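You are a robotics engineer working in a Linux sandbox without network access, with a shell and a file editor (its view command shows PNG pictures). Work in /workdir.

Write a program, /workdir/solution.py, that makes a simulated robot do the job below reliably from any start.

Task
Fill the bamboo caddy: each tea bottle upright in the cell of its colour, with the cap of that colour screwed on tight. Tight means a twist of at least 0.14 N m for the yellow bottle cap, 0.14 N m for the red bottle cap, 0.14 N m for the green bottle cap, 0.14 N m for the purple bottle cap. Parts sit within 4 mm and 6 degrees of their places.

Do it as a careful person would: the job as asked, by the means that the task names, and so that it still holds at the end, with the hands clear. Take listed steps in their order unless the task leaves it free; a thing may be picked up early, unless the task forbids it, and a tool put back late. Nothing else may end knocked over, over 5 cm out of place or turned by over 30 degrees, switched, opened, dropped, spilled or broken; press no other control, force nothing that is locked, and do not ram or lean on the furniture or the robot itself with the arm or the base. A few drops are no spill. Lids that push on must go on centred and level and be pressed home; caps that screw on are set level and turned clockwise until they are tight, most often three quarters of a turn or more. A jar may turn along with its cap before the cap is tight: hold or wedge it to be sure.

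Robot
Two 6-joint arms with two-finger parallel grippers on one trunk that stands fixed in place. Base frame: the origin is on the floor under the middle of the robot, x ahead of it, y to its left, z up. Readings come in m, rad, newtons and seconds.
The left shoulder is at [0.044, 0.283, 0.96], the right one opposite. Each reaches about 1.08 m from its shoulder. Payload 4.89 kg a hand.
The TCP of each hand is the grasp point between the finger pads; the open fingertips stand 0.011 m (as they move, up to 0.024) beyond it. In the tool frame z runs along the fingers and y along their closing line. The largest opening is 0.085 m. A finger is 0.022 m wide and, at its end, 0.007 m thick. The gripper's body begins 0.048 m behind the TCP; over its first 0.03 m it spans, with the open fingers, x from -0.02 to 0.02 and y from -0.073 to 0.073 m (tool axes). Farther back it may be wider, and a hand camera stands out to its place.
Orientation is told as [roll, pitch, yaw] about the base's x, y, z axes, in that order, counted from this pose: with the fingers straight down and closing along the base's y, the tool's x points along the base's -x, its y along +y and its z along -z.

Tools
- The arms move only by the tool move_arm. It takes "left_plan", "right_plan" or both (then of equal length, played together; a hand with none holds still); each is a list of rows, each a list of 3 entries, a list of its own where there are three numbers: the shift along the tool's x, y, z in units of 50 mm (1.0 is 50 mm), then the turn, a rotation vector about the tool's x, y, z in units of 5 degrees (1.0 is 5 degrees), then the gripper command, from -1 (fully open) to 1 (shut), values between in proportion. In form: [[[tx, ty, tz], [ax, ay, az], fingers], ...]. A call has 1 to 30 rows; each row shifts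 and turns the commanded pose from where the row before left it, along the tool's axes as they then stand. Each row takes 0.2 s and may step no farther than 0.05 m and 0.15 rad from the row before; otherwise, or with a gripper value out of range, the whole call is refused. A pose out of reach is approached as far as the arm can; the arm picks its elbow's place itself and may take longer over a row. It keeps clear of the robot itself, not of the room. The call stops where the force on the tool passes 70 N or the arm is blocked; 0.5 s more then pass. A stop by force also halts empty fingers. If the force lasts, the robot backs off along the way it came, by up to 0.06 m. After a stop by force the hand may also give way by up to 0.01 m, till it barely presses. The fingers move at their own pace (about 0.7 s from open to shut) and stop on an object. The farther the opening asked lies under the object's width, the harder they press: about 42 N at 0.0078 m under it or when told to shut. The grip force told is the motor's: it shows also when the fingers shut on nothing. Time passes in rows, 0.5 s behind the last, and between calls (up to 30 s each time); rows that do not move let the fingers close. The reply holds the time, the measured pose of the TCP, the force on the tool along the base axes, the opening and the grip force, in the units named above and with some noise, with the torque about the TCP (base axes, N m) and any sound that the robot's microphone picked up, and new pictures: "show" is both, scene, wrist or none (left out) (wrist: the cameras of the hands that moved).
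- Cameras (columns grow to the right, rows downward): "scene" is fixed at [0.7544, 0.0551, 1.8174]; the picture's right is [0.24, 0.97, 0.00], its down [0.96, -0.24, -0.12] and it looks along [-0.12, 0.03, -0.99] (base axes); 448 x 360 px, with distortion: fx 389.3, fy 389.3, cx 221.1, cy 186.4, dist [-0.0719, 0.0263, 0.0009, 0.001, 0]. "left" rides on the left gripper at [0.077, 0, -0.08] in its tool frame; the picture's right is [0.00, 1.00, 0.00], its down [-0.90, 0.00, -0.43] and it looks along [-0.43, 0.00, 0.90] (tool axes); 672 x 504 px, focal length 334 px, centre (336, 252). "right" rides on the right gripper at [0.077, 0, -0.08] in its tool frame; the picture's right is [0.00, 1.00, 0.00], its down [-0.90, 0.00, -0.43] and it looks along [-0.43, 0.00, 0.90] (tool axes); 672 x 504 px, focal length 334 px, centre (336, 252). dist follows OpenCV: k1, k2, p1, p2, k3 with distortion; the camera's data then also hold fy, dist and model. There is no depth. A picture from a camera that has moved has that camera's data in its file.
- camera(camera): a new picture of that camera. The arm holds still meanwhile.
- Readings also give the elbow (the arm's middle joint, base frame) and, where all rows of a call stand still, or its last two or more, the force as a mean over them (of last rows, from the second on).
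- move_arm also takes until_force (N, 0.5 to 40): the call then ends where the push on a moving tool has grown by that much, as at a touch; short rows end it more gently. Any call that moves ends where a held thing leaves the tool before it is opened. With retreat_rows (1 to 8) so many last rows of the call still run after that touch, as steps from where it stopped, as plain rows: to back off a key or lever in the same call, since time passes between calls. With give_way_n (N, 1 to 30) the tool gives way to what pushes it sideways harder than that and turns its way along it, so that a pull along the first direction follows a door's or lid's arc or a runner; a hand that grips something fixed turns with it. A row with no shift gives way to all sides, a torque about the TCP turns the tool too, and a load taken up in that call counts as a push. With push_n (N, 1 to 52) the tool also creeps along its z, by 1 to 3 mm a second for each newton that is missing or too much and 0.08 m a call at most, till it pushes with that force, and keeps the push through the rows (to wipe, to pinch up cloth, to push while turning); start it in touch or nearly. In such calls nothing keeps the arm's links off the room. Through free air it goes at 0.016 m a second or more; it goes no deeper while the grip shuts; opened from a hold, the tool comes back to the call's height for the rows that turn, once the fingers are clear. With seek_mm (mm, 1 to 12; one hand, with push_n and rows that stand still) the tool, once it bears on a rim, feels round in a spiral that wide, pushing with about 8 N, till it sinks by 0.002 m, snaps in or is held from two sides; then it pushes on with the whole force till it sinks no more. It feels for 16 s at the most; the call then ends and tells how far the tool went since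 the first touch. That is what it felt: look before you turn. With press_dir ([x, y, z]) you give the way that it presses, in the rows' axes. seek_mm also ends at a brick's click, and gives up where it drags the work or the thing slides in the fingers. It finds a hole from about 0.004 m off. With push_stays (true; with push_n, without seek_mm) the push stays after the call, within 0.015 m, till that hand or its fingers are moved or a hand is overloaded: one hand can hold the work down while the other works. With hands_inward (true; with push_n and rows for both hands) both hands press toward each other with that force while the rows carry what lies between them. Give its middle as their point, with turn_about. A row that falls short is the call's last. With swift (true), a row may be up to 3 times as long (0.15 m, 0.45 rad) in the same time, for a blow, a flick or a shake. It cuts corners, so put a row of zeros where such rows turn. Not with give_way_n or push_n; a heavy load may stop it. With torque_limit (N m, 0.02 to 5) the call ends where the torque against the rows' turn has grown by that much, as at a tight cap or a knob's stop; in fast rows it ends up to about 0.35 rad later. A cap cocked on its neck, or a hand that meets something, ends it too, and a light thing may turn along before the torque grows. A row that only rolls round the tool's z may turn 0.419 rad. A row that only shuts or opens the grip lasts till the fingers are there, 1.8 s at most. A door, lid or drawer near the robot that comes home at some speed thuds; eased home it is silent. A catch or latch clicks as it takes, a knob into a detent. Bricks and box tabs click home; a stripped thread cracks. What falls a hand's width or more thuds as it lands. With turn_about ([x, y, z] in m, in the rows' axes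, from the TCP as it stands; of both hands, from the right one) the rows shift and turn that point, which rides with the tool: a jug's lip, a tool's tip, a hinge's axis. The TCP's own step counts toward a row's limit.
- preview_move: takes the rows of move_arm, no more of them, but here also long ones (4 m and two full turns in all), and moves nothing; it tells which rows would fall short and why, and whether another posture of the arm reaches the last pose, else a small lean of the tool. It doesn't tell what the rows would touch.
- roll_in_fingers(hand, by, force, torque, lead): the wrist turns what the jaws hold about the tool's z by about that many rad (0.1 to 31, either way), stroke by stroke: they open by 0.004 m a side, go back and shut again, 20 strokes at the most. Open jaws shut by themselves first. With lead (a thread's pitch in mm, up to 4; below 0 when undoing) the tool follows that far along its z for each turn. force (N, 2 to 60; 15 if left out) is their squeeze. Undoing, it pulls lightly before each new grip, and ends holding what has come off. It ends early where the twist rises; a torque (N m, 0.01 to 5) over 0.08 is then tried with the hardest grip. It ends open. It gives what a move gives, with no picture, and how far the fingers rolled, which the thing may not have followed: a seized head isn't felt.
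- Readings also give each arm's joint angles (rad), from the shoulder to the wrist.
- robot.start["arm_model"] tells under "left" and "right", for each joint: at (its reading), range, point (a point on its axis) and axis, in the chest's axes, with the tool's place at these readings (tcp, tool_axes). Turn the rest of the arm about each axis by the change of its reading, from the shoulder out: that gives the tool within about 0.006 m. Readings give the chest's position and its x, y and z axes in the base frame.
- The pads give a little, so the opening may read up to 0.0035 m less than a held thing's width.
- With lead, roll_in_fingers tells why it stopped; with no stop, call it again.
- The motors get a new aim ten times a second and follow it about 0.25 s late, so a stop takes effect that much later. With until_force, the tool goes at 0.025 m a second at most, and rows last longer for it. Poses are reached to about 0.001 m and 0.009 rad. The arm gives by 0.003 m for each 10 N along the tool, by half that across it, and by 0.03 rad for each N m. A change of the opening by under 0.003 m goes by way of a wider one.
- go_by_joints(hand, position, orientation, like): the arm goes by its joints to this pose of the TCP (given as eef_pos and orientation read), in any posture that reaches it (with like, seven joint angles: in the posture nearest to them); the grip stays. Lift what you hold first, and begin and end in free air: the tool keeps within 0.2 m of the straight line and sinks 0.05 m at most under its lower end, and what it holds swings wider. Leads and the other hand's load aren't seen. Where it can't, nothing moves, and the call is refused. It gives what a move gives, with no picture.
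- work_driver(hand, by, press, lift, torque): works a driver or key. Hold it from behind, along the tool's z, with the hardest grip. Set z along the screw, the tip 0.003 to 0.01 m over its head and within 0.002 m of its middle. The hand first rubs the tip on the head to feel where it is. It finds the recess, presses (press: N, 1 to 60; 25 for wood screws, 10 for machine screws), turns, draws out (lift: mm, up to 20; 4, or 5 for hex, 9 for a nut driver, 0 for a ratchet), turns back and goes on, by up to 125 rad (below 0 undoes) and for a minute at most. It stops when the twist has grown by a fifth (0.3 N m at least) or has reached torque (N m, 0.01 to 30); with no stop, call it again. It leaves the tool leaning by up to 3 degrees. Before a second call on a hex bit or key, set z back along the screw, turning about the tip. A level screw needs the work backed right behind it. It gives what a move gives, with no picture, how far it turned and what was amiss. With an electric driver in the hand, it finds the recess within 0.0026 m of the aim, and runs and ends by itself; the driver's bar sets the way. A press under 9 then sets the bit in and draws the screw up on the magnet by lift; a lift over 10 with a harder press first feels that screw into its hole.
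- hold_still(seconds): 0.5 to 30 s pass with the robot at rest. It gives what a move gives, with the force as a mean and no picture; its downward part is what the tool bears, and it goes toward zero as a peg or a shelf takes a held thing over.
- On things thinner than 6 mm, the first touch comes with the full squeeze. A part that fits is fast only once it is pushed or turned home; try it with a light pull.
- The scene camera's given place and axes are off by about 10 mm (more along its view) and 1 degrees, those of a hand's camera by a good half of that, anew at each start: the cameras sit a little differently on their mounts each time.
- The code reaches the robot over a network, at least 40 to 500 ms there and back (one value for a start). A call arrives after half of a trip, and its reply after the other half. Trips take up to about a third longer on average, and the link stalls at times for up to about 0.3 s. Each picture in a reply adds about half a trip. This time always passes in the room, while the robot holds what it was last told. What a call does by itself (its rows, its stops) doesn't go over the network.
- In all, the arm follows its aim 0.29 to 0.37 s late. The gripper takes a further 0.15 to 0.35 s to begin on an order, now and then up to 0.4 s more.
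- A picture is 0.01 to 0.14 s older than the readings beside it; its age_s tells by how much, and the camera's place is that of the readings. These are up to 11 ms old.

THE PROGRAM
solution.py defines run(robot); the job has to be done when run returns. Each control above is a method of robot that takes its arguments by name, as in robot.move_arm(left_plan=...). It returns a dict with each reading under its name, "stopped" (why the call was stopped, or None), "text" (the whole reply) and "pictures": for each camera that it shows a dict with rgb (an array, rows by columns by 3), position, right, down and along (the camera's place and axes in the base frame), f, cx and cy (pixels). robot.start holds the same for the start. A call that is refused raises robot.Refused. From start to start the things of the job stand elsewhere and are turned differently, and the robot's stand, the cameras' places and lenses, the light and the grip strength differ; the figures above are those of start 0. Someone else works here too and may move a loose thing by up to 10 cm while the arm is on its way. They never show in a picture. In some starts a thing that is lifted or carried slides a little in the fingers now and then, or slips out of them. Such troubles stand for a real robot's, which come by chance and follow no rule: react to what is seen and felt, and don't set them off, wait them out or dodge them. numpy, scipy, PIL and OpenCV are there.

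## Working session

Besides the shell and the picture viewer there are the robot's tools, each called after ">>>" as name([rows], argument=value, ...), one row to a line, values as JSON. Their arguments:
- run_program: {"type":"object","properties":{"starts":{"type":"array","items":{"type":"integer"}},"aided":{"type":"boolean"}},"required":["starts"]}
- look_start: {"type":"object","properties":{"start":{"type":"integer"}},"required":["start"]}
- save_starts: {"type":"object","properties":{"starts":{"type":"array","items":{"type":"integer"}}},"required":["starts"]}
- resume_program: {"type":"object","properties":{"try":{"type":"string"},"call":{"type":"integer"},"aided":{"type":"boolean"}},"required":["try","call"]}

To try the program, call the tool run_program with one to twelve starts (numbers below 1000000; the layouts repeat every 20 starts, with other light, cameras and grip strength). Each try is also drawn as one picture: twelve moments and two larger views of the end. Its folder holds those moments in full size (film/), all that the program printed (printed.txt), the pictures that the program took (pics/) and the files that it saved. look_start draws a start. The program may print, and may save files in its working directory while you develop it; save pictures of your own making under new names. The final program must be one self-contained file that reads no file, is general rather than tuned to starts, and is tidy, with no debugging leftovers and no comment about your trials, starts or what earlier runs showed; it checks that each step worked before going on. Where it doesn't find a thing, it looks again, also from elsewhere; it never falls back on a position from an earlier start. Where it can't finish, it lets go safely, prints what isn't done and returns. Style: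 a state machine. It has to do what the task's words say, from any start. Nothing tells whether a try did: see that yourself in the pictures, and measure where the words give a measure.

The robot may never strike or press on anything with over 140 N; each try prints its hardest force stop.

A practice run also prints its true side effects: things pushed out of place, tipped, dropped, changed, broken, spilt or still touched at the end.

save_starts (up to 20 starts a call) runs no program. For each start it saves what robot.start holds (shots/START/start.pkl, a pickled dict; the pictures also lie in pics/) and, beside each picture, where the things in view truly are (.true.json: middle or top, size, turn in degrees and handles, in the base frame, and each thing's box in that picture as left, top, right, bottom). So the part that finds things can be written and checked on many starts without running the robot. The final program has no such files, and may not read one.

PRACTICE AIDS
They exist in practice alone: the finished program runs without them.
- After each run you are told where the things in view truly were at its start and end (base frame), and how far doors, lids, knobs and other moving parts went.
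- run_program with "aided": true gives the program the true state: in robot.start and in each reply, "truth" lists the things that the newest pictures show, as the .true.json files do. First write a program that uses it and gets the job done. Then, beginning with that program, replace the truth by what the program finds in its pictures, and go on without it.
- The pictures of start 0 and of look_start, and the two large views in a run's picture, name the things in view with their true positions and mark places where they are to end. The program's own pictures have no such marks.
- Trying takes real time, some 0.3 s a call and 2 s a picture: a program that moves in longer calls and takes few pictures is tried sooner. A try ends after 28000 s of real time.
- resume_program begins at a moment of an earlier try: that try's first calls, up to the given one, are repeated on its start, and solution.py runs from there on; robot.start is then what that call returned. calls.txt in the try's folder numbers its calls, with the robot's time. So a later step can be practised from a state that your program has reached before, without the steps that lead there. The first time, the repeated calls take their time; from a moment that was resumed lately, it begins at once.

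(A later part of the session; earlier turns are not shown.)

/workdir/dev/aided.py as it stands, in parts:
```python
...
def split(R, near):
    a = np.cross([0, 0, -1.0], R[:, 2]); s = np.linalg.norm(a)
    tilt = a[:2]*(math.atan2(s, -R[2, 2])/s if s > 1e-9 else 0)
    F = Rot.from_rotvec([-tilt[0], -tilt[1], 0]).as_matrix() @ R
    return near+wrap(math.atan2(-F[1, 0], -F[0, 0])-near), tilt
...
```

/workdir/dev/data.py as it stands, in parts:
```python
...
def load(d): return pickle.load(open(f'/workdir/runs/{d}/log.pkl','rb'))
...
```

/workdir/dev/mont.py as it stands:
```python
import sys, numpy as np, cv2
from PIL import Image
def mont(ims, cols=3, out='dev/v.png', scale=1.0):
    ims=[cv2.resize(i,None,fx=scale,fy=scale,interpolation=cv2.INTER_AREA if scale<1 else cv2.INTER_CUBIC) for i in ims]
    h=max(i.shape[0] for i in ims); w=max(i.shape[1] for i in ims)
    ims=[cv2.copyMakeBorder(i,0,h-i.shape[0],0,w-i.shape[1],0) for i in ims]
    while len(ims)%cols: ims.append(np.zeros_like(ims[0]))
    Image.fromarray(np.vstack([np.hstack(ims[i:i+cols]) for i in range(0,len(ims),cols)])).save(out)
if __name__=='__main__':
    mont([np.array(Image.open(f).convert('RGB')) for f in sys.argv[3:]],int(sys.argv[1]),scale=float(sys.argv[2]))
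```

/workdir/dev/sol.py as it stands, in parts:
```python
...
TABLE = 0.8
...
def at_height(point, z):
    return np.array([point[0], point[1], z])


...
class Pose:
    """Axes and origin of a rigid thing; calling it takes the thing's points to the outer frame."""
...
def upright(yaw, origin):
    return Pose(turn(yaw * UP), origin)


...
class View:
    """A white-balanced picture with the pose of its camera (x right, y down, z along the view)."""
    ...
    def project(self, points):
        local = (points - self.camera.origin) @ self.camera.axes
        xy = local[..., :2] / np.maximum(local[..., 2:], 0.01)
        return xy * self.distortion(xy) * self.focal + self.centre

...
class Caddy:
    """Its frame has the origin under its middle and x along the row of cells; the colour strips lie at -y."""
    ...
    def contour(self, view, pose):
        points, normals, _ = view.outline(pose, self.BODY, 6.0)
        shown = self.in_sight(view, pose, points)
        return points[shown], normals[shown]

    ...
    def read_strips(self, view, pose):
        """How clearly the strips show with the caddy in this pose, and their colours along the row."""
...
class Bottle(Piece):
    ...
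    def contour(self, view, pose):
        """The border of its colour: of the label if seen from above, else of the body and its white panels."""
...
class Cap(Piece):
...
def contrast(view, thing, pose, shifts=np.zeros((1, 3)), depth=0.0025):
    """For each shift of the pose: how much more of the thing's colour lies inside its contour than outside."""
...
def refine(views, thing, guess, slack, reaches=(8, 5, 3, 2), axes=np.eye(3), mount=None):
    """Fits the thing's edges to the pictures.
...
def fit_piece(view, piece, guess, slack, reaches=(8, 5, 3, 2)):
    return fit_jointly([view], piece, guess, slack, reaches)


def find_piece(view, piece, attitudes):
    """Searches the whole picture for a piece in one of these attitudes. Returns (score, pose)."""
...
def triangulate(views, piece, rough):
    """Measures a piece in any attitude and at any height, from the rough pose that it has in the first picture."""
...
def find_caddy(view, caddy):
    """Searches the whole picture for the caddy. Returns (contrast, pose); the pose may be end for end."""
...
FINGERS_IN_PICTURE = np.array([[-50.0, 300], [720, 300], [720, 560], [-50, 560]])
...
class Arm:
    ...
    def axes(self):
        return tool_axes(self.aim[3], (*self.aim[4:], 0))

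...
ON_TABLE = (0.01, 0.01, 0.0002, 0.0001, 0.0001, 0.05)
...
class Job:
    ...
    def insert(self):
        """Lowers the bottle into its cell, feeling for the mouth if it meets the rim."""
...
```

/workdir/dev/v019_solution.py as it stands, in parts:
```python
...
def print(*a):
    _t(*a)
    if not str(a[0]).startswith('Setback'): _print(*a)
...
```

```bash
cd /workdir && cp solution.py dev/final_020.py && mkdir -p dev/v020 && cp src/* dev/v020/ && ls runs/020_start136 runs/020_start136/pics | head -40; ls runs/020_start136/pics | wc -l; ls runs/020_start136/pics | tail -30; tail -75 runs/020_start136/calls.txt | cut -c1-200; cat dev/n.py
```

```text
runs/020_start136:
calls.txt
film
film.png
pics
printed.txt
solution.py

runs/020_start136/pics:
000_left.json
000_left.png
000_right.json
000_right.png
000_scene.json
000_scene.png
004_scene.json
004_scene.png
005_right.json
005_right.png
006_right.json
006_right.png
008_right.json
008_right.png
009_right.json
009_right.png
011_right.json
011_right.png
014_left.json
014_left.png
015_left.json
015_left.png
017_left.json
017_left.png
018_left.json
018_left.png
020_left.json
020_left.png
021_left.json
021_left.png
024_left.json
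254
295_right.json
295_right.png
297_right.json
297_right.png
300_right.json
300_right.png
301_right.json
301_right.png
302_right.json
302_right.png
304_right.json
304_right.png
308_right.json
308_right.png
309_right.json
309_right.png
310_right.json
310_right.png
312_right.json
312_right.png
315_right.json
315_right.png
316_right.json
316_right.png
317_right.json
317_right.png
319_right.json
319_right.png
323_right.json
323_right.png
202 570.9 s move_arm
203 572.6 s move_arm
204 575.0 s move_arm
205 577.1 s move_arm
206 579.9 s move_arm
207 583.1 s move_arm
208 586.6 s move_arm
209 591.6 s move_arm
210 593.3 s move_arm
211 595.8 s move_arm
212 598.2 s move_arm
213 601.0 s move_arm
214 604.3 s move_arm
215 608.1 s move_arm
216 613.1 s move_arm
217 614.8 s move_arm
218 617.2 s move_arm
219 619.3 s move_arm
220 622.1 s move_arm
221 625.4 s move_arm
222 628.9 s move_arm
223 634.0 s move_arm
224 635.8 s move_arm
225 638.2 s move_arm
226 640.2 s move_arm
227 643.1 s move_arm
228 646.4 s move_arm
229 650.1 s move_arm
230 655.1 s move_arm
231 657.0 s move_arm
232 659.4 s move_arm
233 661.5 s move_arm
234 664.3 s move_arm
235 667.5 s move_arm
236 671.7 s move_arm
237 676.8 s move_arm
238 678.7 s move_arm
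239 681.1 s move_arm
240 683.1 s move_arm
241 686.0 s move_arm
242 689.2 s move_arm
243 692.9 s move_arm
244 697.9 s move_arm
245 699.8 s move_arm
246 702.4 s move_arm
247 704.5 s move_arm
248 707.2 s move_arm
249 710.5 s move_arm
250 713.9 s move_arm
251 719.0 s move_arm
252 720.6 s move_arm
253 723.2 s move_arm
254 725.3 s move_arm
255 728.1 s move_arm
256 731.3 s move_arm
257 734.8 s move_arm
258 739.9 s move_arm
259 741.5 s move_arm
260 744.1 s move_arm
261 746.2 s move_arm
262 749.0 s move_arm
263 752.3 s move_arm
264 755.9 s move_arm
265 760.9 s move_arm
266 762.6 s move_arm
267 765.2 s move_arm
268 767.3 s move_arm
269 770.1 s move_arm
270 773.4 s move_arm
271 777.2 s move_arm
272 782.2 s move_arm
273 783.9 s move_arm
274 786.6 s move_arm
275 789.0 s move_arm
276 793.9 s move_arm
import sys,pickle,glob; sys.path.insert(0,'dev')
from sol import *
from mont import mont
np.set_printoptions(precision=2,suppress=True,linewidth=220)
TEA=dict(yellow='chrysanthemum', red='hawthorn', green='mint', purple='mulberry')
def LD(d): return pickle.load(open(f'runs/{d}/log.pkl','rb'))
def TOOL(l):
    h=l['hand']; return Pose(Rotation.from_euler('xyz', l['r'][h+'_orientation']).as_matrix() @ DOWN, l['r'][h+'_eef_pos'])
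def V(l):
    pc=l['pic']
    if l['hand']=='scene': return View(pc,Pose(np.array([pc['right'],pc['down'],pc['along']]).T,pc['position']),np.zeros(6))
    return View(pc,TOOL(l)@CAMERA,l['mount'])
def name(p): return TEA[p.colour]+' tea bottle' if isinstance(p,Bottle) else p.colour+' bottle cap'
def piece(n): return Cap(n.split()[0]) if n.endswith('cap') else Bottle({v:k for k,v in TEA.items()}[n.split()[0]])
```

View /workdir/runs/020_start136/film.png

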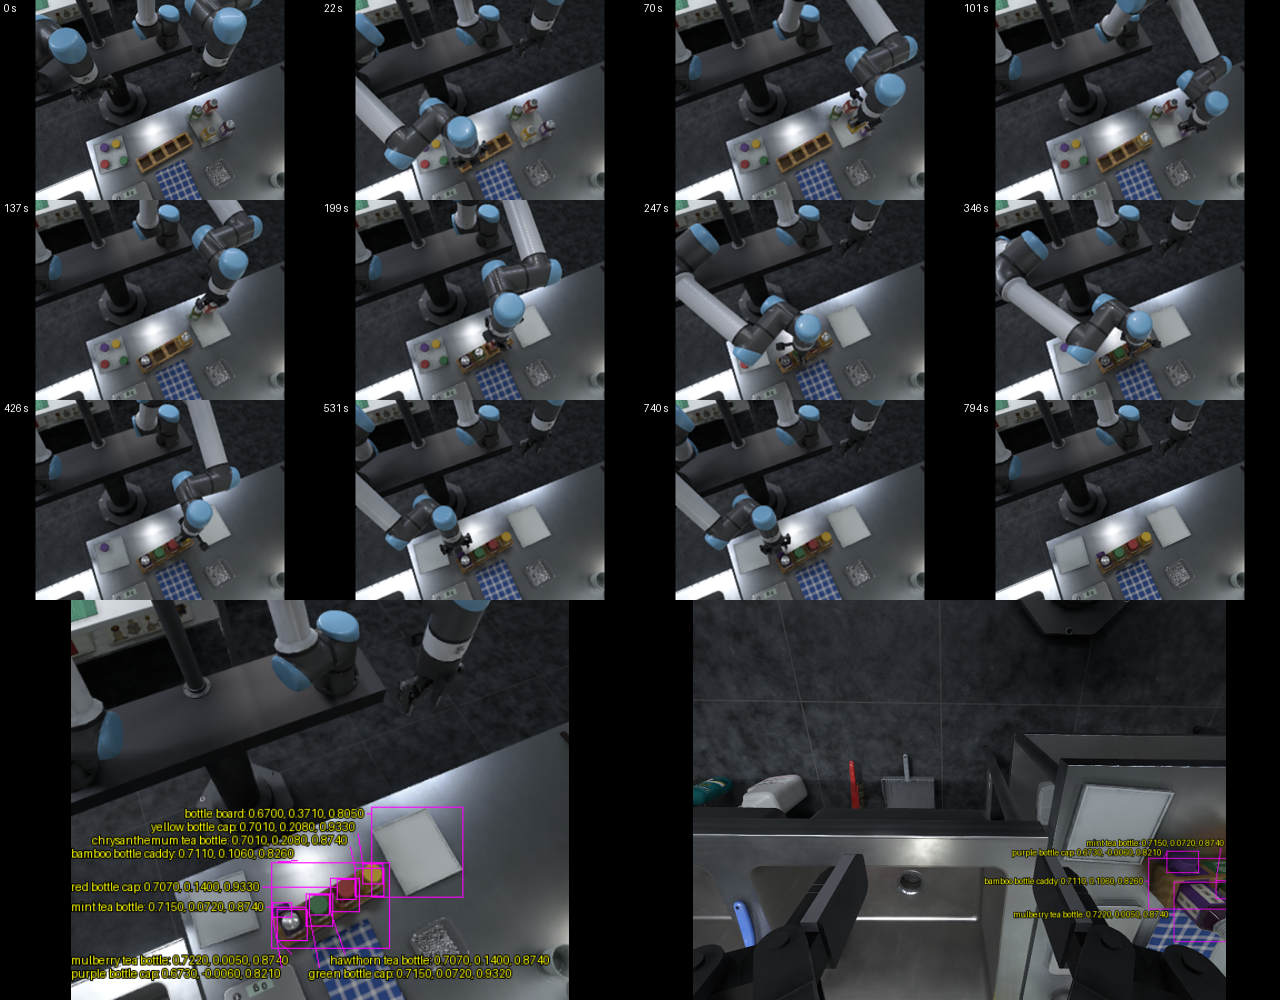

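```bash
cd /workdir && cat dev/mont.py; ls runs/020_start136/pics/*.png | xargs -n1 basename | tr '\n' ' '; cat runs/020_start136/pics/319_right.json; python - <<'E'
import cv2,numpy as np
d='runs/020_start136/pics/'
ims=[cv2.imread(d+f'{n}_right.png') for n in (315,316,317,319)]
cv2.imwrite('dev/v.png',np.vstack([np.hstack(ims[:2]),np.hstack(ims[2:])]))
E
```

```text
import sys, numpy as np, cv2
from PIL import Image
def mont(ims, cols=3, out='dev/v.png', scale=1.0):
    ims=[cv2.resize(i,None,fx=scale,fy=scale,interpolation=cv2.INTER_AREA if scale<1 else cv2.INTER_CUBIC) for i in ims]
    h=max(i.shape[0] for i in ims); w=max(i.shape[1] for i in ims)
    ims=[cv2.copyMakeBorder(i,0,h-i.shape[0],0,w-i.shape[1],0) for i in ims]
    while len(ims)%cols: ims.append(np.zeros_like(ims[0]))
    Image.fromarray(np.vstack([np.hstack(ims[i:i+cols]) for i in range(0,len(ims),cols)])).save(out)
if __name__=='__main__':
    mont([np.array(Image.open(f).convert('RGB')) for f in sys.argv[3:]],int(sys.argv[1]),scale=float(sys.argv[2]))
000_left.png 000_right.png 000_scene.png 004_scene.png 005_right.png 006_right.png 008_right.png 009_right.png 011_right.png 014_left.png 015_left.png 017_left.png 018_left.png 020_left.png 021_left.png 024_left.png 028_left.png 030_left.png 031_left.png 033_left.png 037_left.png 038_left.png 041_left.png 046_left.png 047_left.png 049_left.png 050_left.png 057_left.png 058_left.png 061_left.png 066_left.png 067_left.png 069_left.png 070_left.png 076_left.png 077_left.png 080_left.png 084_left.png 085_left.png 086_left.png 088_left.png 091_left.png 094_right.png 097_right.png 100_right.png 102_right.png 103_right.png 108_right.png 133_right.png 134_right.png 136_right.png 142_right.png 143_right.png 144_right.png 148_right.png 167_right.png 169_left.png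 172_left.png 175_left.png 176_left.png 177_left.png 181_left.png 198_left.png 201_right.png 203_right.png 208_right.png 210_right.png 213_right.png 214_right.png 215_right.png 216_right.png 217_right.png 218_right.png 221_right.png 224_right.png 225_right.png 226_right.png 228_right.png 232_right.png 233_right.png 234_right.png 236_right.png 239_right.png 240_right.png 242_right.png 244_right.png 247_right.png 248_right.png 249_right.png 251_right.png 255_right.png 256_right.png 257_right.png 259_right.png 262_right.png 263_right.png 264_right.png 267_right.png 270_right.png 271_right.png 272_right.png 274_right.png 278_right.png 279_right.png 280_right.png 282_right.png 285_right.png 286_right.png 287_right.png 289_right.png 293_right.png 294_right.png 295_right.png 297_right.png 300_right.png 301_right.png 302_right.png 304_right.png 308_right.png 309_right.png 310_right.png 312_right.png 315_right.png 316_right.png 317_right.png 319_right.png 323_right.png {"position": [0.5615, -0.0092, 0.9353], "right": [-0.0117, 0.9999, 0.0041], "down": [0.7681, 0.0064, 0.6403], "along": [0.6402, 0.0107, -0.7681], "f": 334.0, "cx": 336.0, "cy": 252.0, "age_s": 0.039}
```

View /workdir/dev/v.png

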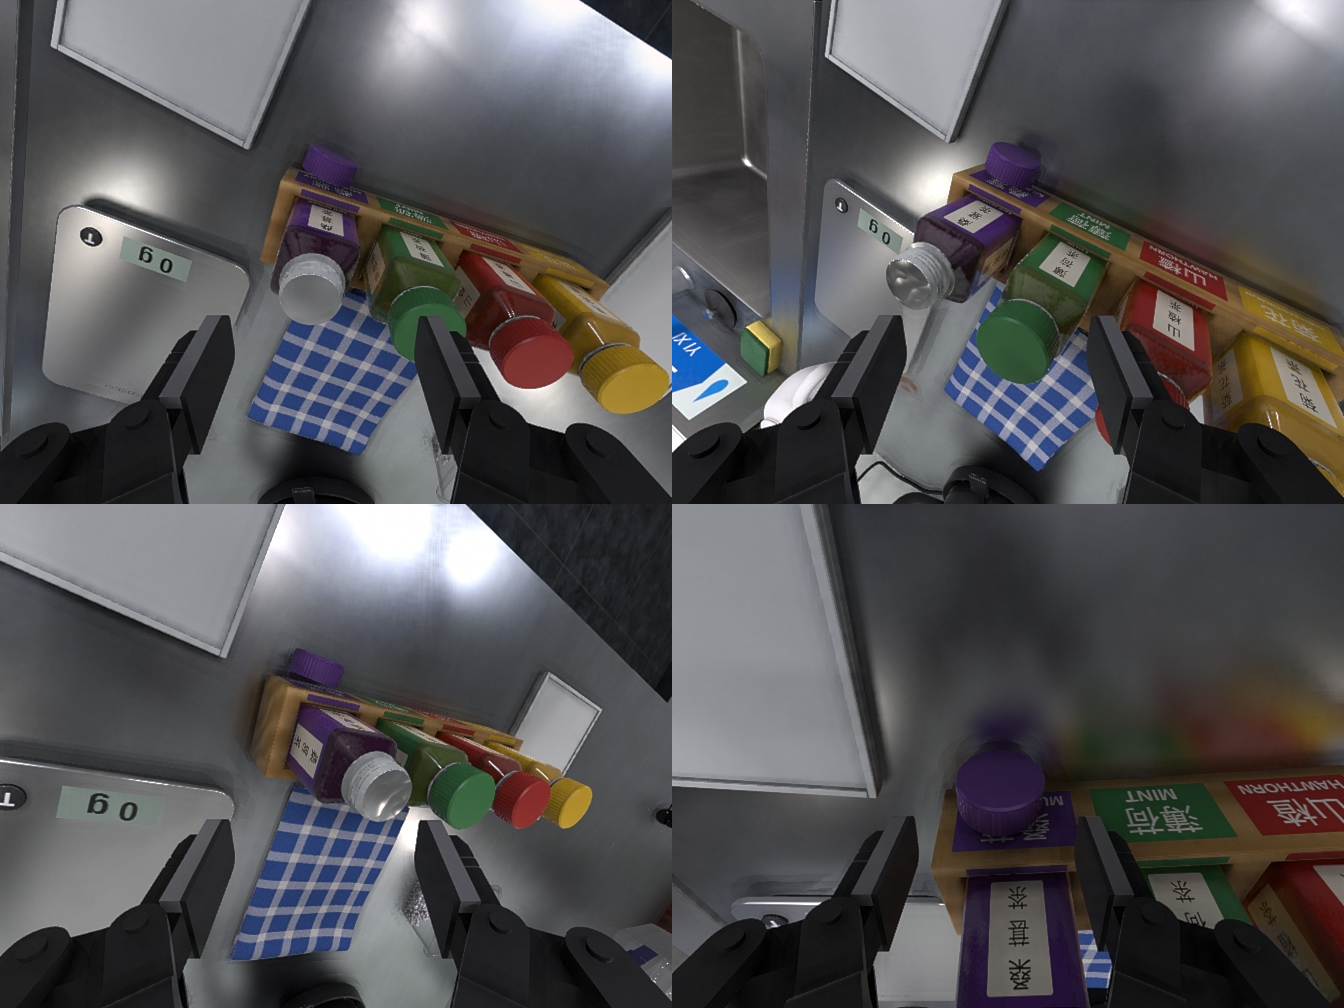

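```bash
cd /workdir && cat > dev/p.py <<'E'
import sys,json; sys.path.insert(0,'dev')
from sol import *
from mont import mont
from PIL import Image
np.set_printoptions(precision=4,suppress=True,linewidth=220)
def PV(run,n,hand,mount=np.zeros(6)):
    pc=json.load(open(f'runs/{run}/pics/{n:03d}_{hand}.json')); pc['rgb']=np.array(Image.open(f'runs/{run}/pics/{n:03d}_{hand}.png').convert('RGB'))
    u,_,vt=np.linalg.svd(np.array([pc['right'],pc['down'],pc['along']]).T)
    v=View(pc,Pose(u@vt,pc['position']),mount)
    if hand!='scene': v.covered.append(FINGERS_IN_PICTURE)
    return v
def calib(run,ns,hand,guess):
    caddy=Caddy(); caddy.pose=guess
    views=[PV(run,n,hand) for n in ns]
    score,pose=find_caddy(views[0],caddy)
    pose,_=refine(views[:1],caddy,pose,(0.01,0.01,0.01,0.005,0.005,0.05),(12,8,5,3))
    readings=[(*caddy.read_strips(views[0],p),p) for p in (pose,pose@upright(math.pi,(0,0,0)))]
    clarity,order,pose=max(readings,key=first); print('score',score,'clarity',clarity,order)
    caddy.order,caddy.pose=order,upright(pose.yaw,at_height(pose.origin,TABLE))
    mount=np.zeros(6)
    caddy.pose,sh=refine(views,caddy,caddy.pose,ON_TABLE,(24,16,12,8,5,3,2,2),mount=mount); print(sh,mount,caddy.pose.origin)
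    return caddy,mount
def draw(v,p,pose,pad=70,z=3):
    im=np.clip(v.rgb,0,255).astype(np.uint8); c=v.project(pose(p.middle)).astype(int)
    big=cv2.resize(im,None,fx=z,fy=z,interpolation=cv2.INTER_CUBIC)
    pts,_=p.contour(v,pose)
    for q in v.project(pose(pts)): cv2.circle(big,tuple(((q+0.5)*z).astype(int)),1,(0,255,0),-1)
    big=cv2.copyMakeBorder(big,*[pad*z]*4,0)
    return big[c[1]*z:(c[1]+2*pad)*z, c[0]*z:(c[0]+2*pad)*z]
E
python - <<'E'
import sys; sys.path.insert(0,'dev')
from p import *
run='020_start136'
caddy,mount=calib(run,(5,6,8,9,11),'right',upright(math.radians(-85),(0.709,0.105,0.8)))
cap=Cap('purple'); cap.in_doubt=True; cap.pose=upright(0,(0.67,0,0.8))
ims=[]
for a in ((315,316,317,319),(308,309,310,312),(216,217,218,221)):
    vs=[PV(run,n,'right',mount) for n in a]
    s,pose=find_piece(vs[0],cap,cap.attitudes); print('find',s,pose(cap.middle),np.degrees(pose.tilt))
    s,pose=triangulate(vs[:3],cap,pose); print('tri',s,pose(cap.middle),pose.axes[:,2]); cap.pose=pose
    s,p2=fit_piece(vs[3],cap,pose,(0.003,0.003,0.003,0.06,0.06,0.05),(14,8,5,3,2)); print('close',s,p2(cap.middle),p2.axes[:,2],'contrast',contrast(vs[3],cap,p2),contrast(vs[3],cap,pose), 'share',refine([vs[3]],cap,pose,(0.003,0.003,0.003,0.06,0.06,0.05),(14,8,5,3,2))[1])
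    ims+=[draw(vs[0],cap,pose),draw(vs[3],cap,pose),draw(vs[3],cap,p2)]
mont(ims,3)
E
```

```text
score 0.7292254 clarity 0.9412514 ('yellow', 'red', 'green', 'purple')
[np.float64(1.0), np.float64(1.0), np.float64(0.9932885906040269), np.float64(0.995475113122172), np.float64(0.9964285714285714)] [ 0.0035 -0.0018  0.0005  0.0084  0.0084 -0.0065] [0.7088 0.1037 0.8   ]
find 0.7909021607955372 [ 0.6721 -0.0068  0.8231] 89.78890462095697
tri 0.8280159578036976 [ 0.6727 -0.0067  0.8226] [-0.9999 -0.014  -0.0025]
close 0.5303112770021219 [ 0.6723 -0.0065  0.8227] [-0.9999 -0.0071  0.0149] contrast [0.4481] [0.449] share [np.float64(0.6276595744680851)]
find 0.7781308706284253 [ 0.6719 -0.0068  0.8231] 90.03588475582964
tri 0.8066271002982632 [ 0.6721 -0.0068  0.8231] [-0.9999 -0.0145  0.001 ]
close 0.5169054560343388 [ 0.6722 -0.0068  0.8228] [-0.9998 -0.0153  0.009 ] contrast [0.4518] [0.4632] share [np.float64(0.5913978494623656)]
find 0.7895789075004386 [ 0.6719 -0.0067  0.8232] 90.07064143586773
tri 0.804674574613832 [ 0.6721 -0.0067  0.8231] [-0.9999 -0.0136 -0.001 ]
close 0.5253867749106877 [ 0.672  -0.0066  0.823 ] [-0.9999 -0.0096  0.0077] contrast [0.4683] [0.4839] share [np.float64(0.5894736842105263)]
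```

View /workdir/dev/v.png

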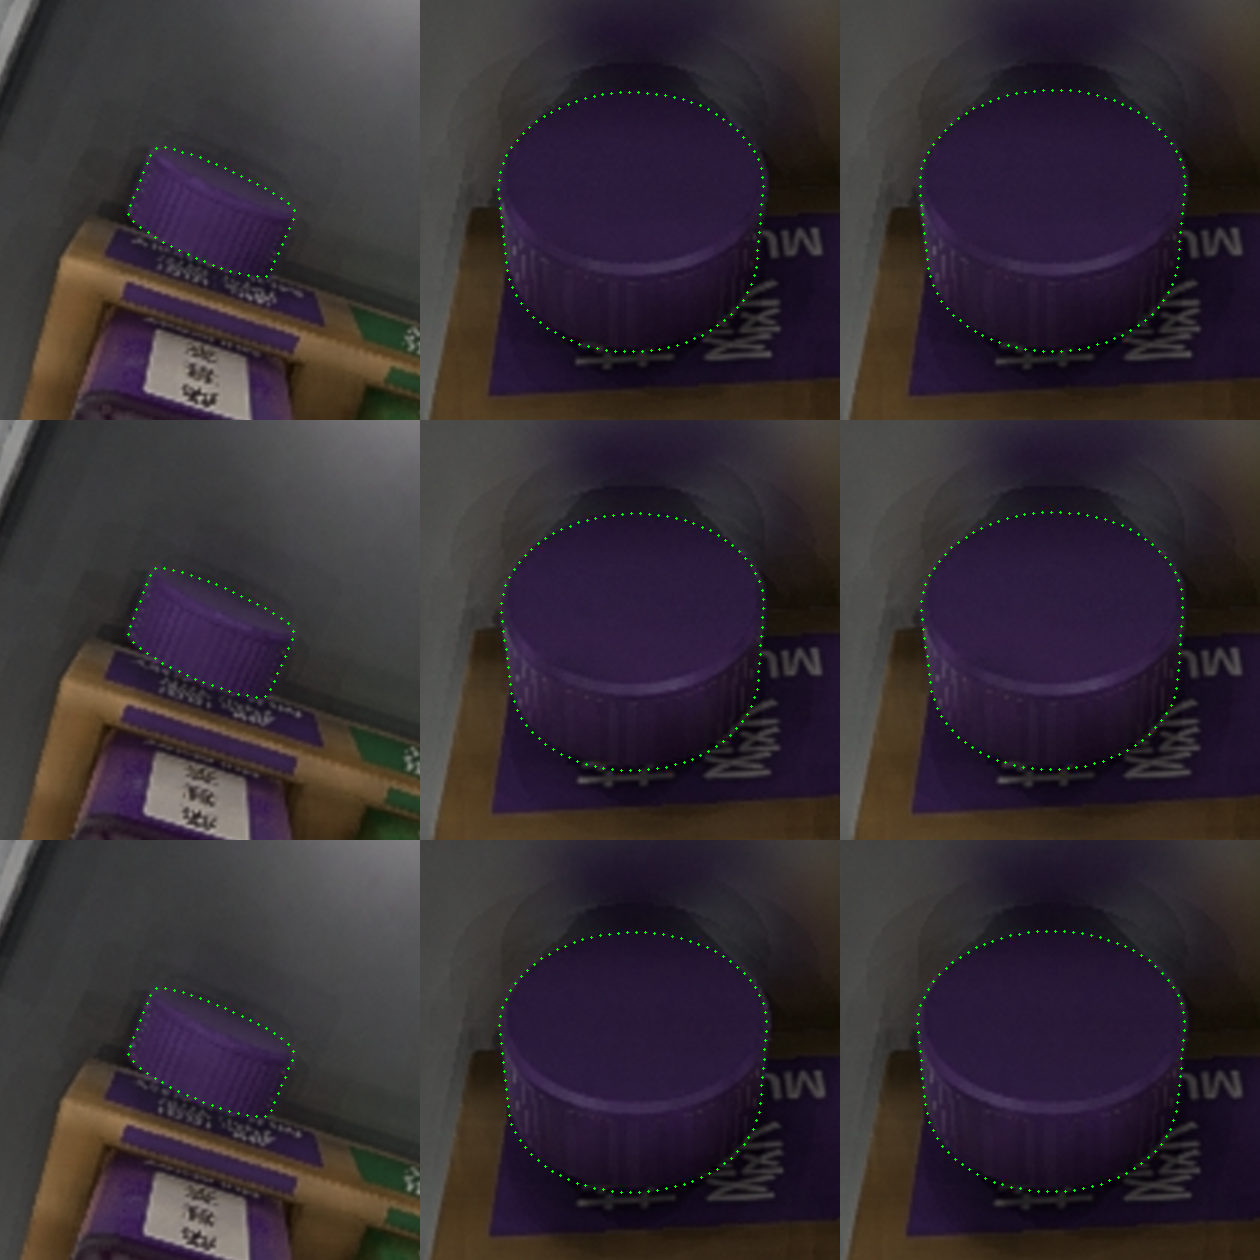

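```bash
cd /workdir && ls runs/020_start133/pics/*.png | xargs -n1 basename | head -24 | tr '\n' ' '; python - <<'E'
import sys,glob; sys.path.insert(0,'dev')
from p import *
run='020_start133'
fs=sorted(glob.glob(f'runs/{run}/pics/*.png'))[3:20]
ims=[]
for f in fs:
    n,h=f.split('/')[-1][:-4].split('_')
    if h=='scene': continue
    v=PV(run,int(n),h); caddy=Caddy(); caddy.pose=upright(math.radians(-94),(0.801,-0.026,0.8))
    score,pose=find_caddy(v,caddy)
    pose,sh=refine([v],caddy,pose,(0.01,0.01,0.01,0.005,0.005,0.05),(12,8,5,3))
    print(n,h,round(score,2),pose.origin,round(math.degrees(pose.yaw),1),sh,[round(float(caddy.read_strips(v,p)[0]),2) for p in (pose,pose@upright(math.pi,(0,0,0)))])
    ims.append(v.rgb.clip(0,255).astype(np.uint8))
mont(ims[:12],4,scale=0.55)
E
```

```text
000_left.png 000_right.png 000_scene.png 004_scene.png 005_right.png 006_right.png 008_right.png 009_right.png 011_right.png 014_left.png 020_scene.png 021_left.png 023_left.png 025_left.png 026_left.png 028_left.png 029_left.png 031_left.png 032_left.png 034_left.png 035_left.png 038_left.png 043_left.png 044_left.png 005 right 0.59 [ 0.7993 -0.0252  0.7931] -95.2 [np.float64(1.0)] [0.93, 0.03]
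006 right 0.67 [0.8027 0.0111 0.7998] 84.9 [np.float64(0.9387755102040817)] [0.0, 0.15]
008 right 0.53 [ 0.7995 -0.0243  0.7934] -95.2 [np.float64(1.0)] [0.91, 0.0]
009 right 0.54 [ 0.8016 -0.0253  0.7928] -95.1 [np.float64(1.0)] [0.97, 0.0]
011 right 0.68 [ 0.7948 -0.0604  0.7999] 84.6 [np.float64(0.9791666666666666)] [0.03, 0.12]
014 left 0.7 [ 0.7945 -0.0447  0.7993] 85.2 [np.float64(0.6363636363636364)] [0.0, 0.25]
021 left 0.71 [ 0.7911 -0.0216  0.8115] -94.7 [np.float64(1.0)] [0.95, 0.0]
023 left 0.69 [ 0.8006 -0.0663  0.8014] -94.6 [np.float64(0.8269230769230769)] [0.13, 0.0]
025 left 0.7 [ 0.7965 -0.0115  0.8024] -94.8 [np.float64(0.8181818181818182)] [0.35, 0.0]
026 left 0.77 [ 0.791 -0.022  0.809] -94.8 [np.float64(1.0)] [0.9, 0.0]
028 left 0.68 [0.8044 0.0266 0.8011] -94.6 [np.float64(0.9454545454545454)] [0.29, 0.0]
029 left 0.53 [ 0.8072 -0.0174  0.7959] -94.3 [np.float64(0.88)] [0.2, 0.0]
031 left 0.67 [ 0.7952 -0.0216  0.8005] 85.3 [np.float64(0.9767441860465116)] [0.0, 0.57]
032 left 0.3 [ 0.7911 -0.0258  0.8117] -94.6 [np.float64(1.0)] [0.25, 0.0]
034 left 0.58 [ 0.7935 -0.0099  0.8074] 85.5 [np.float64(0.9577464788732394)] [0.0, 0.84]xargs: basename: terminated by signal 13
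```

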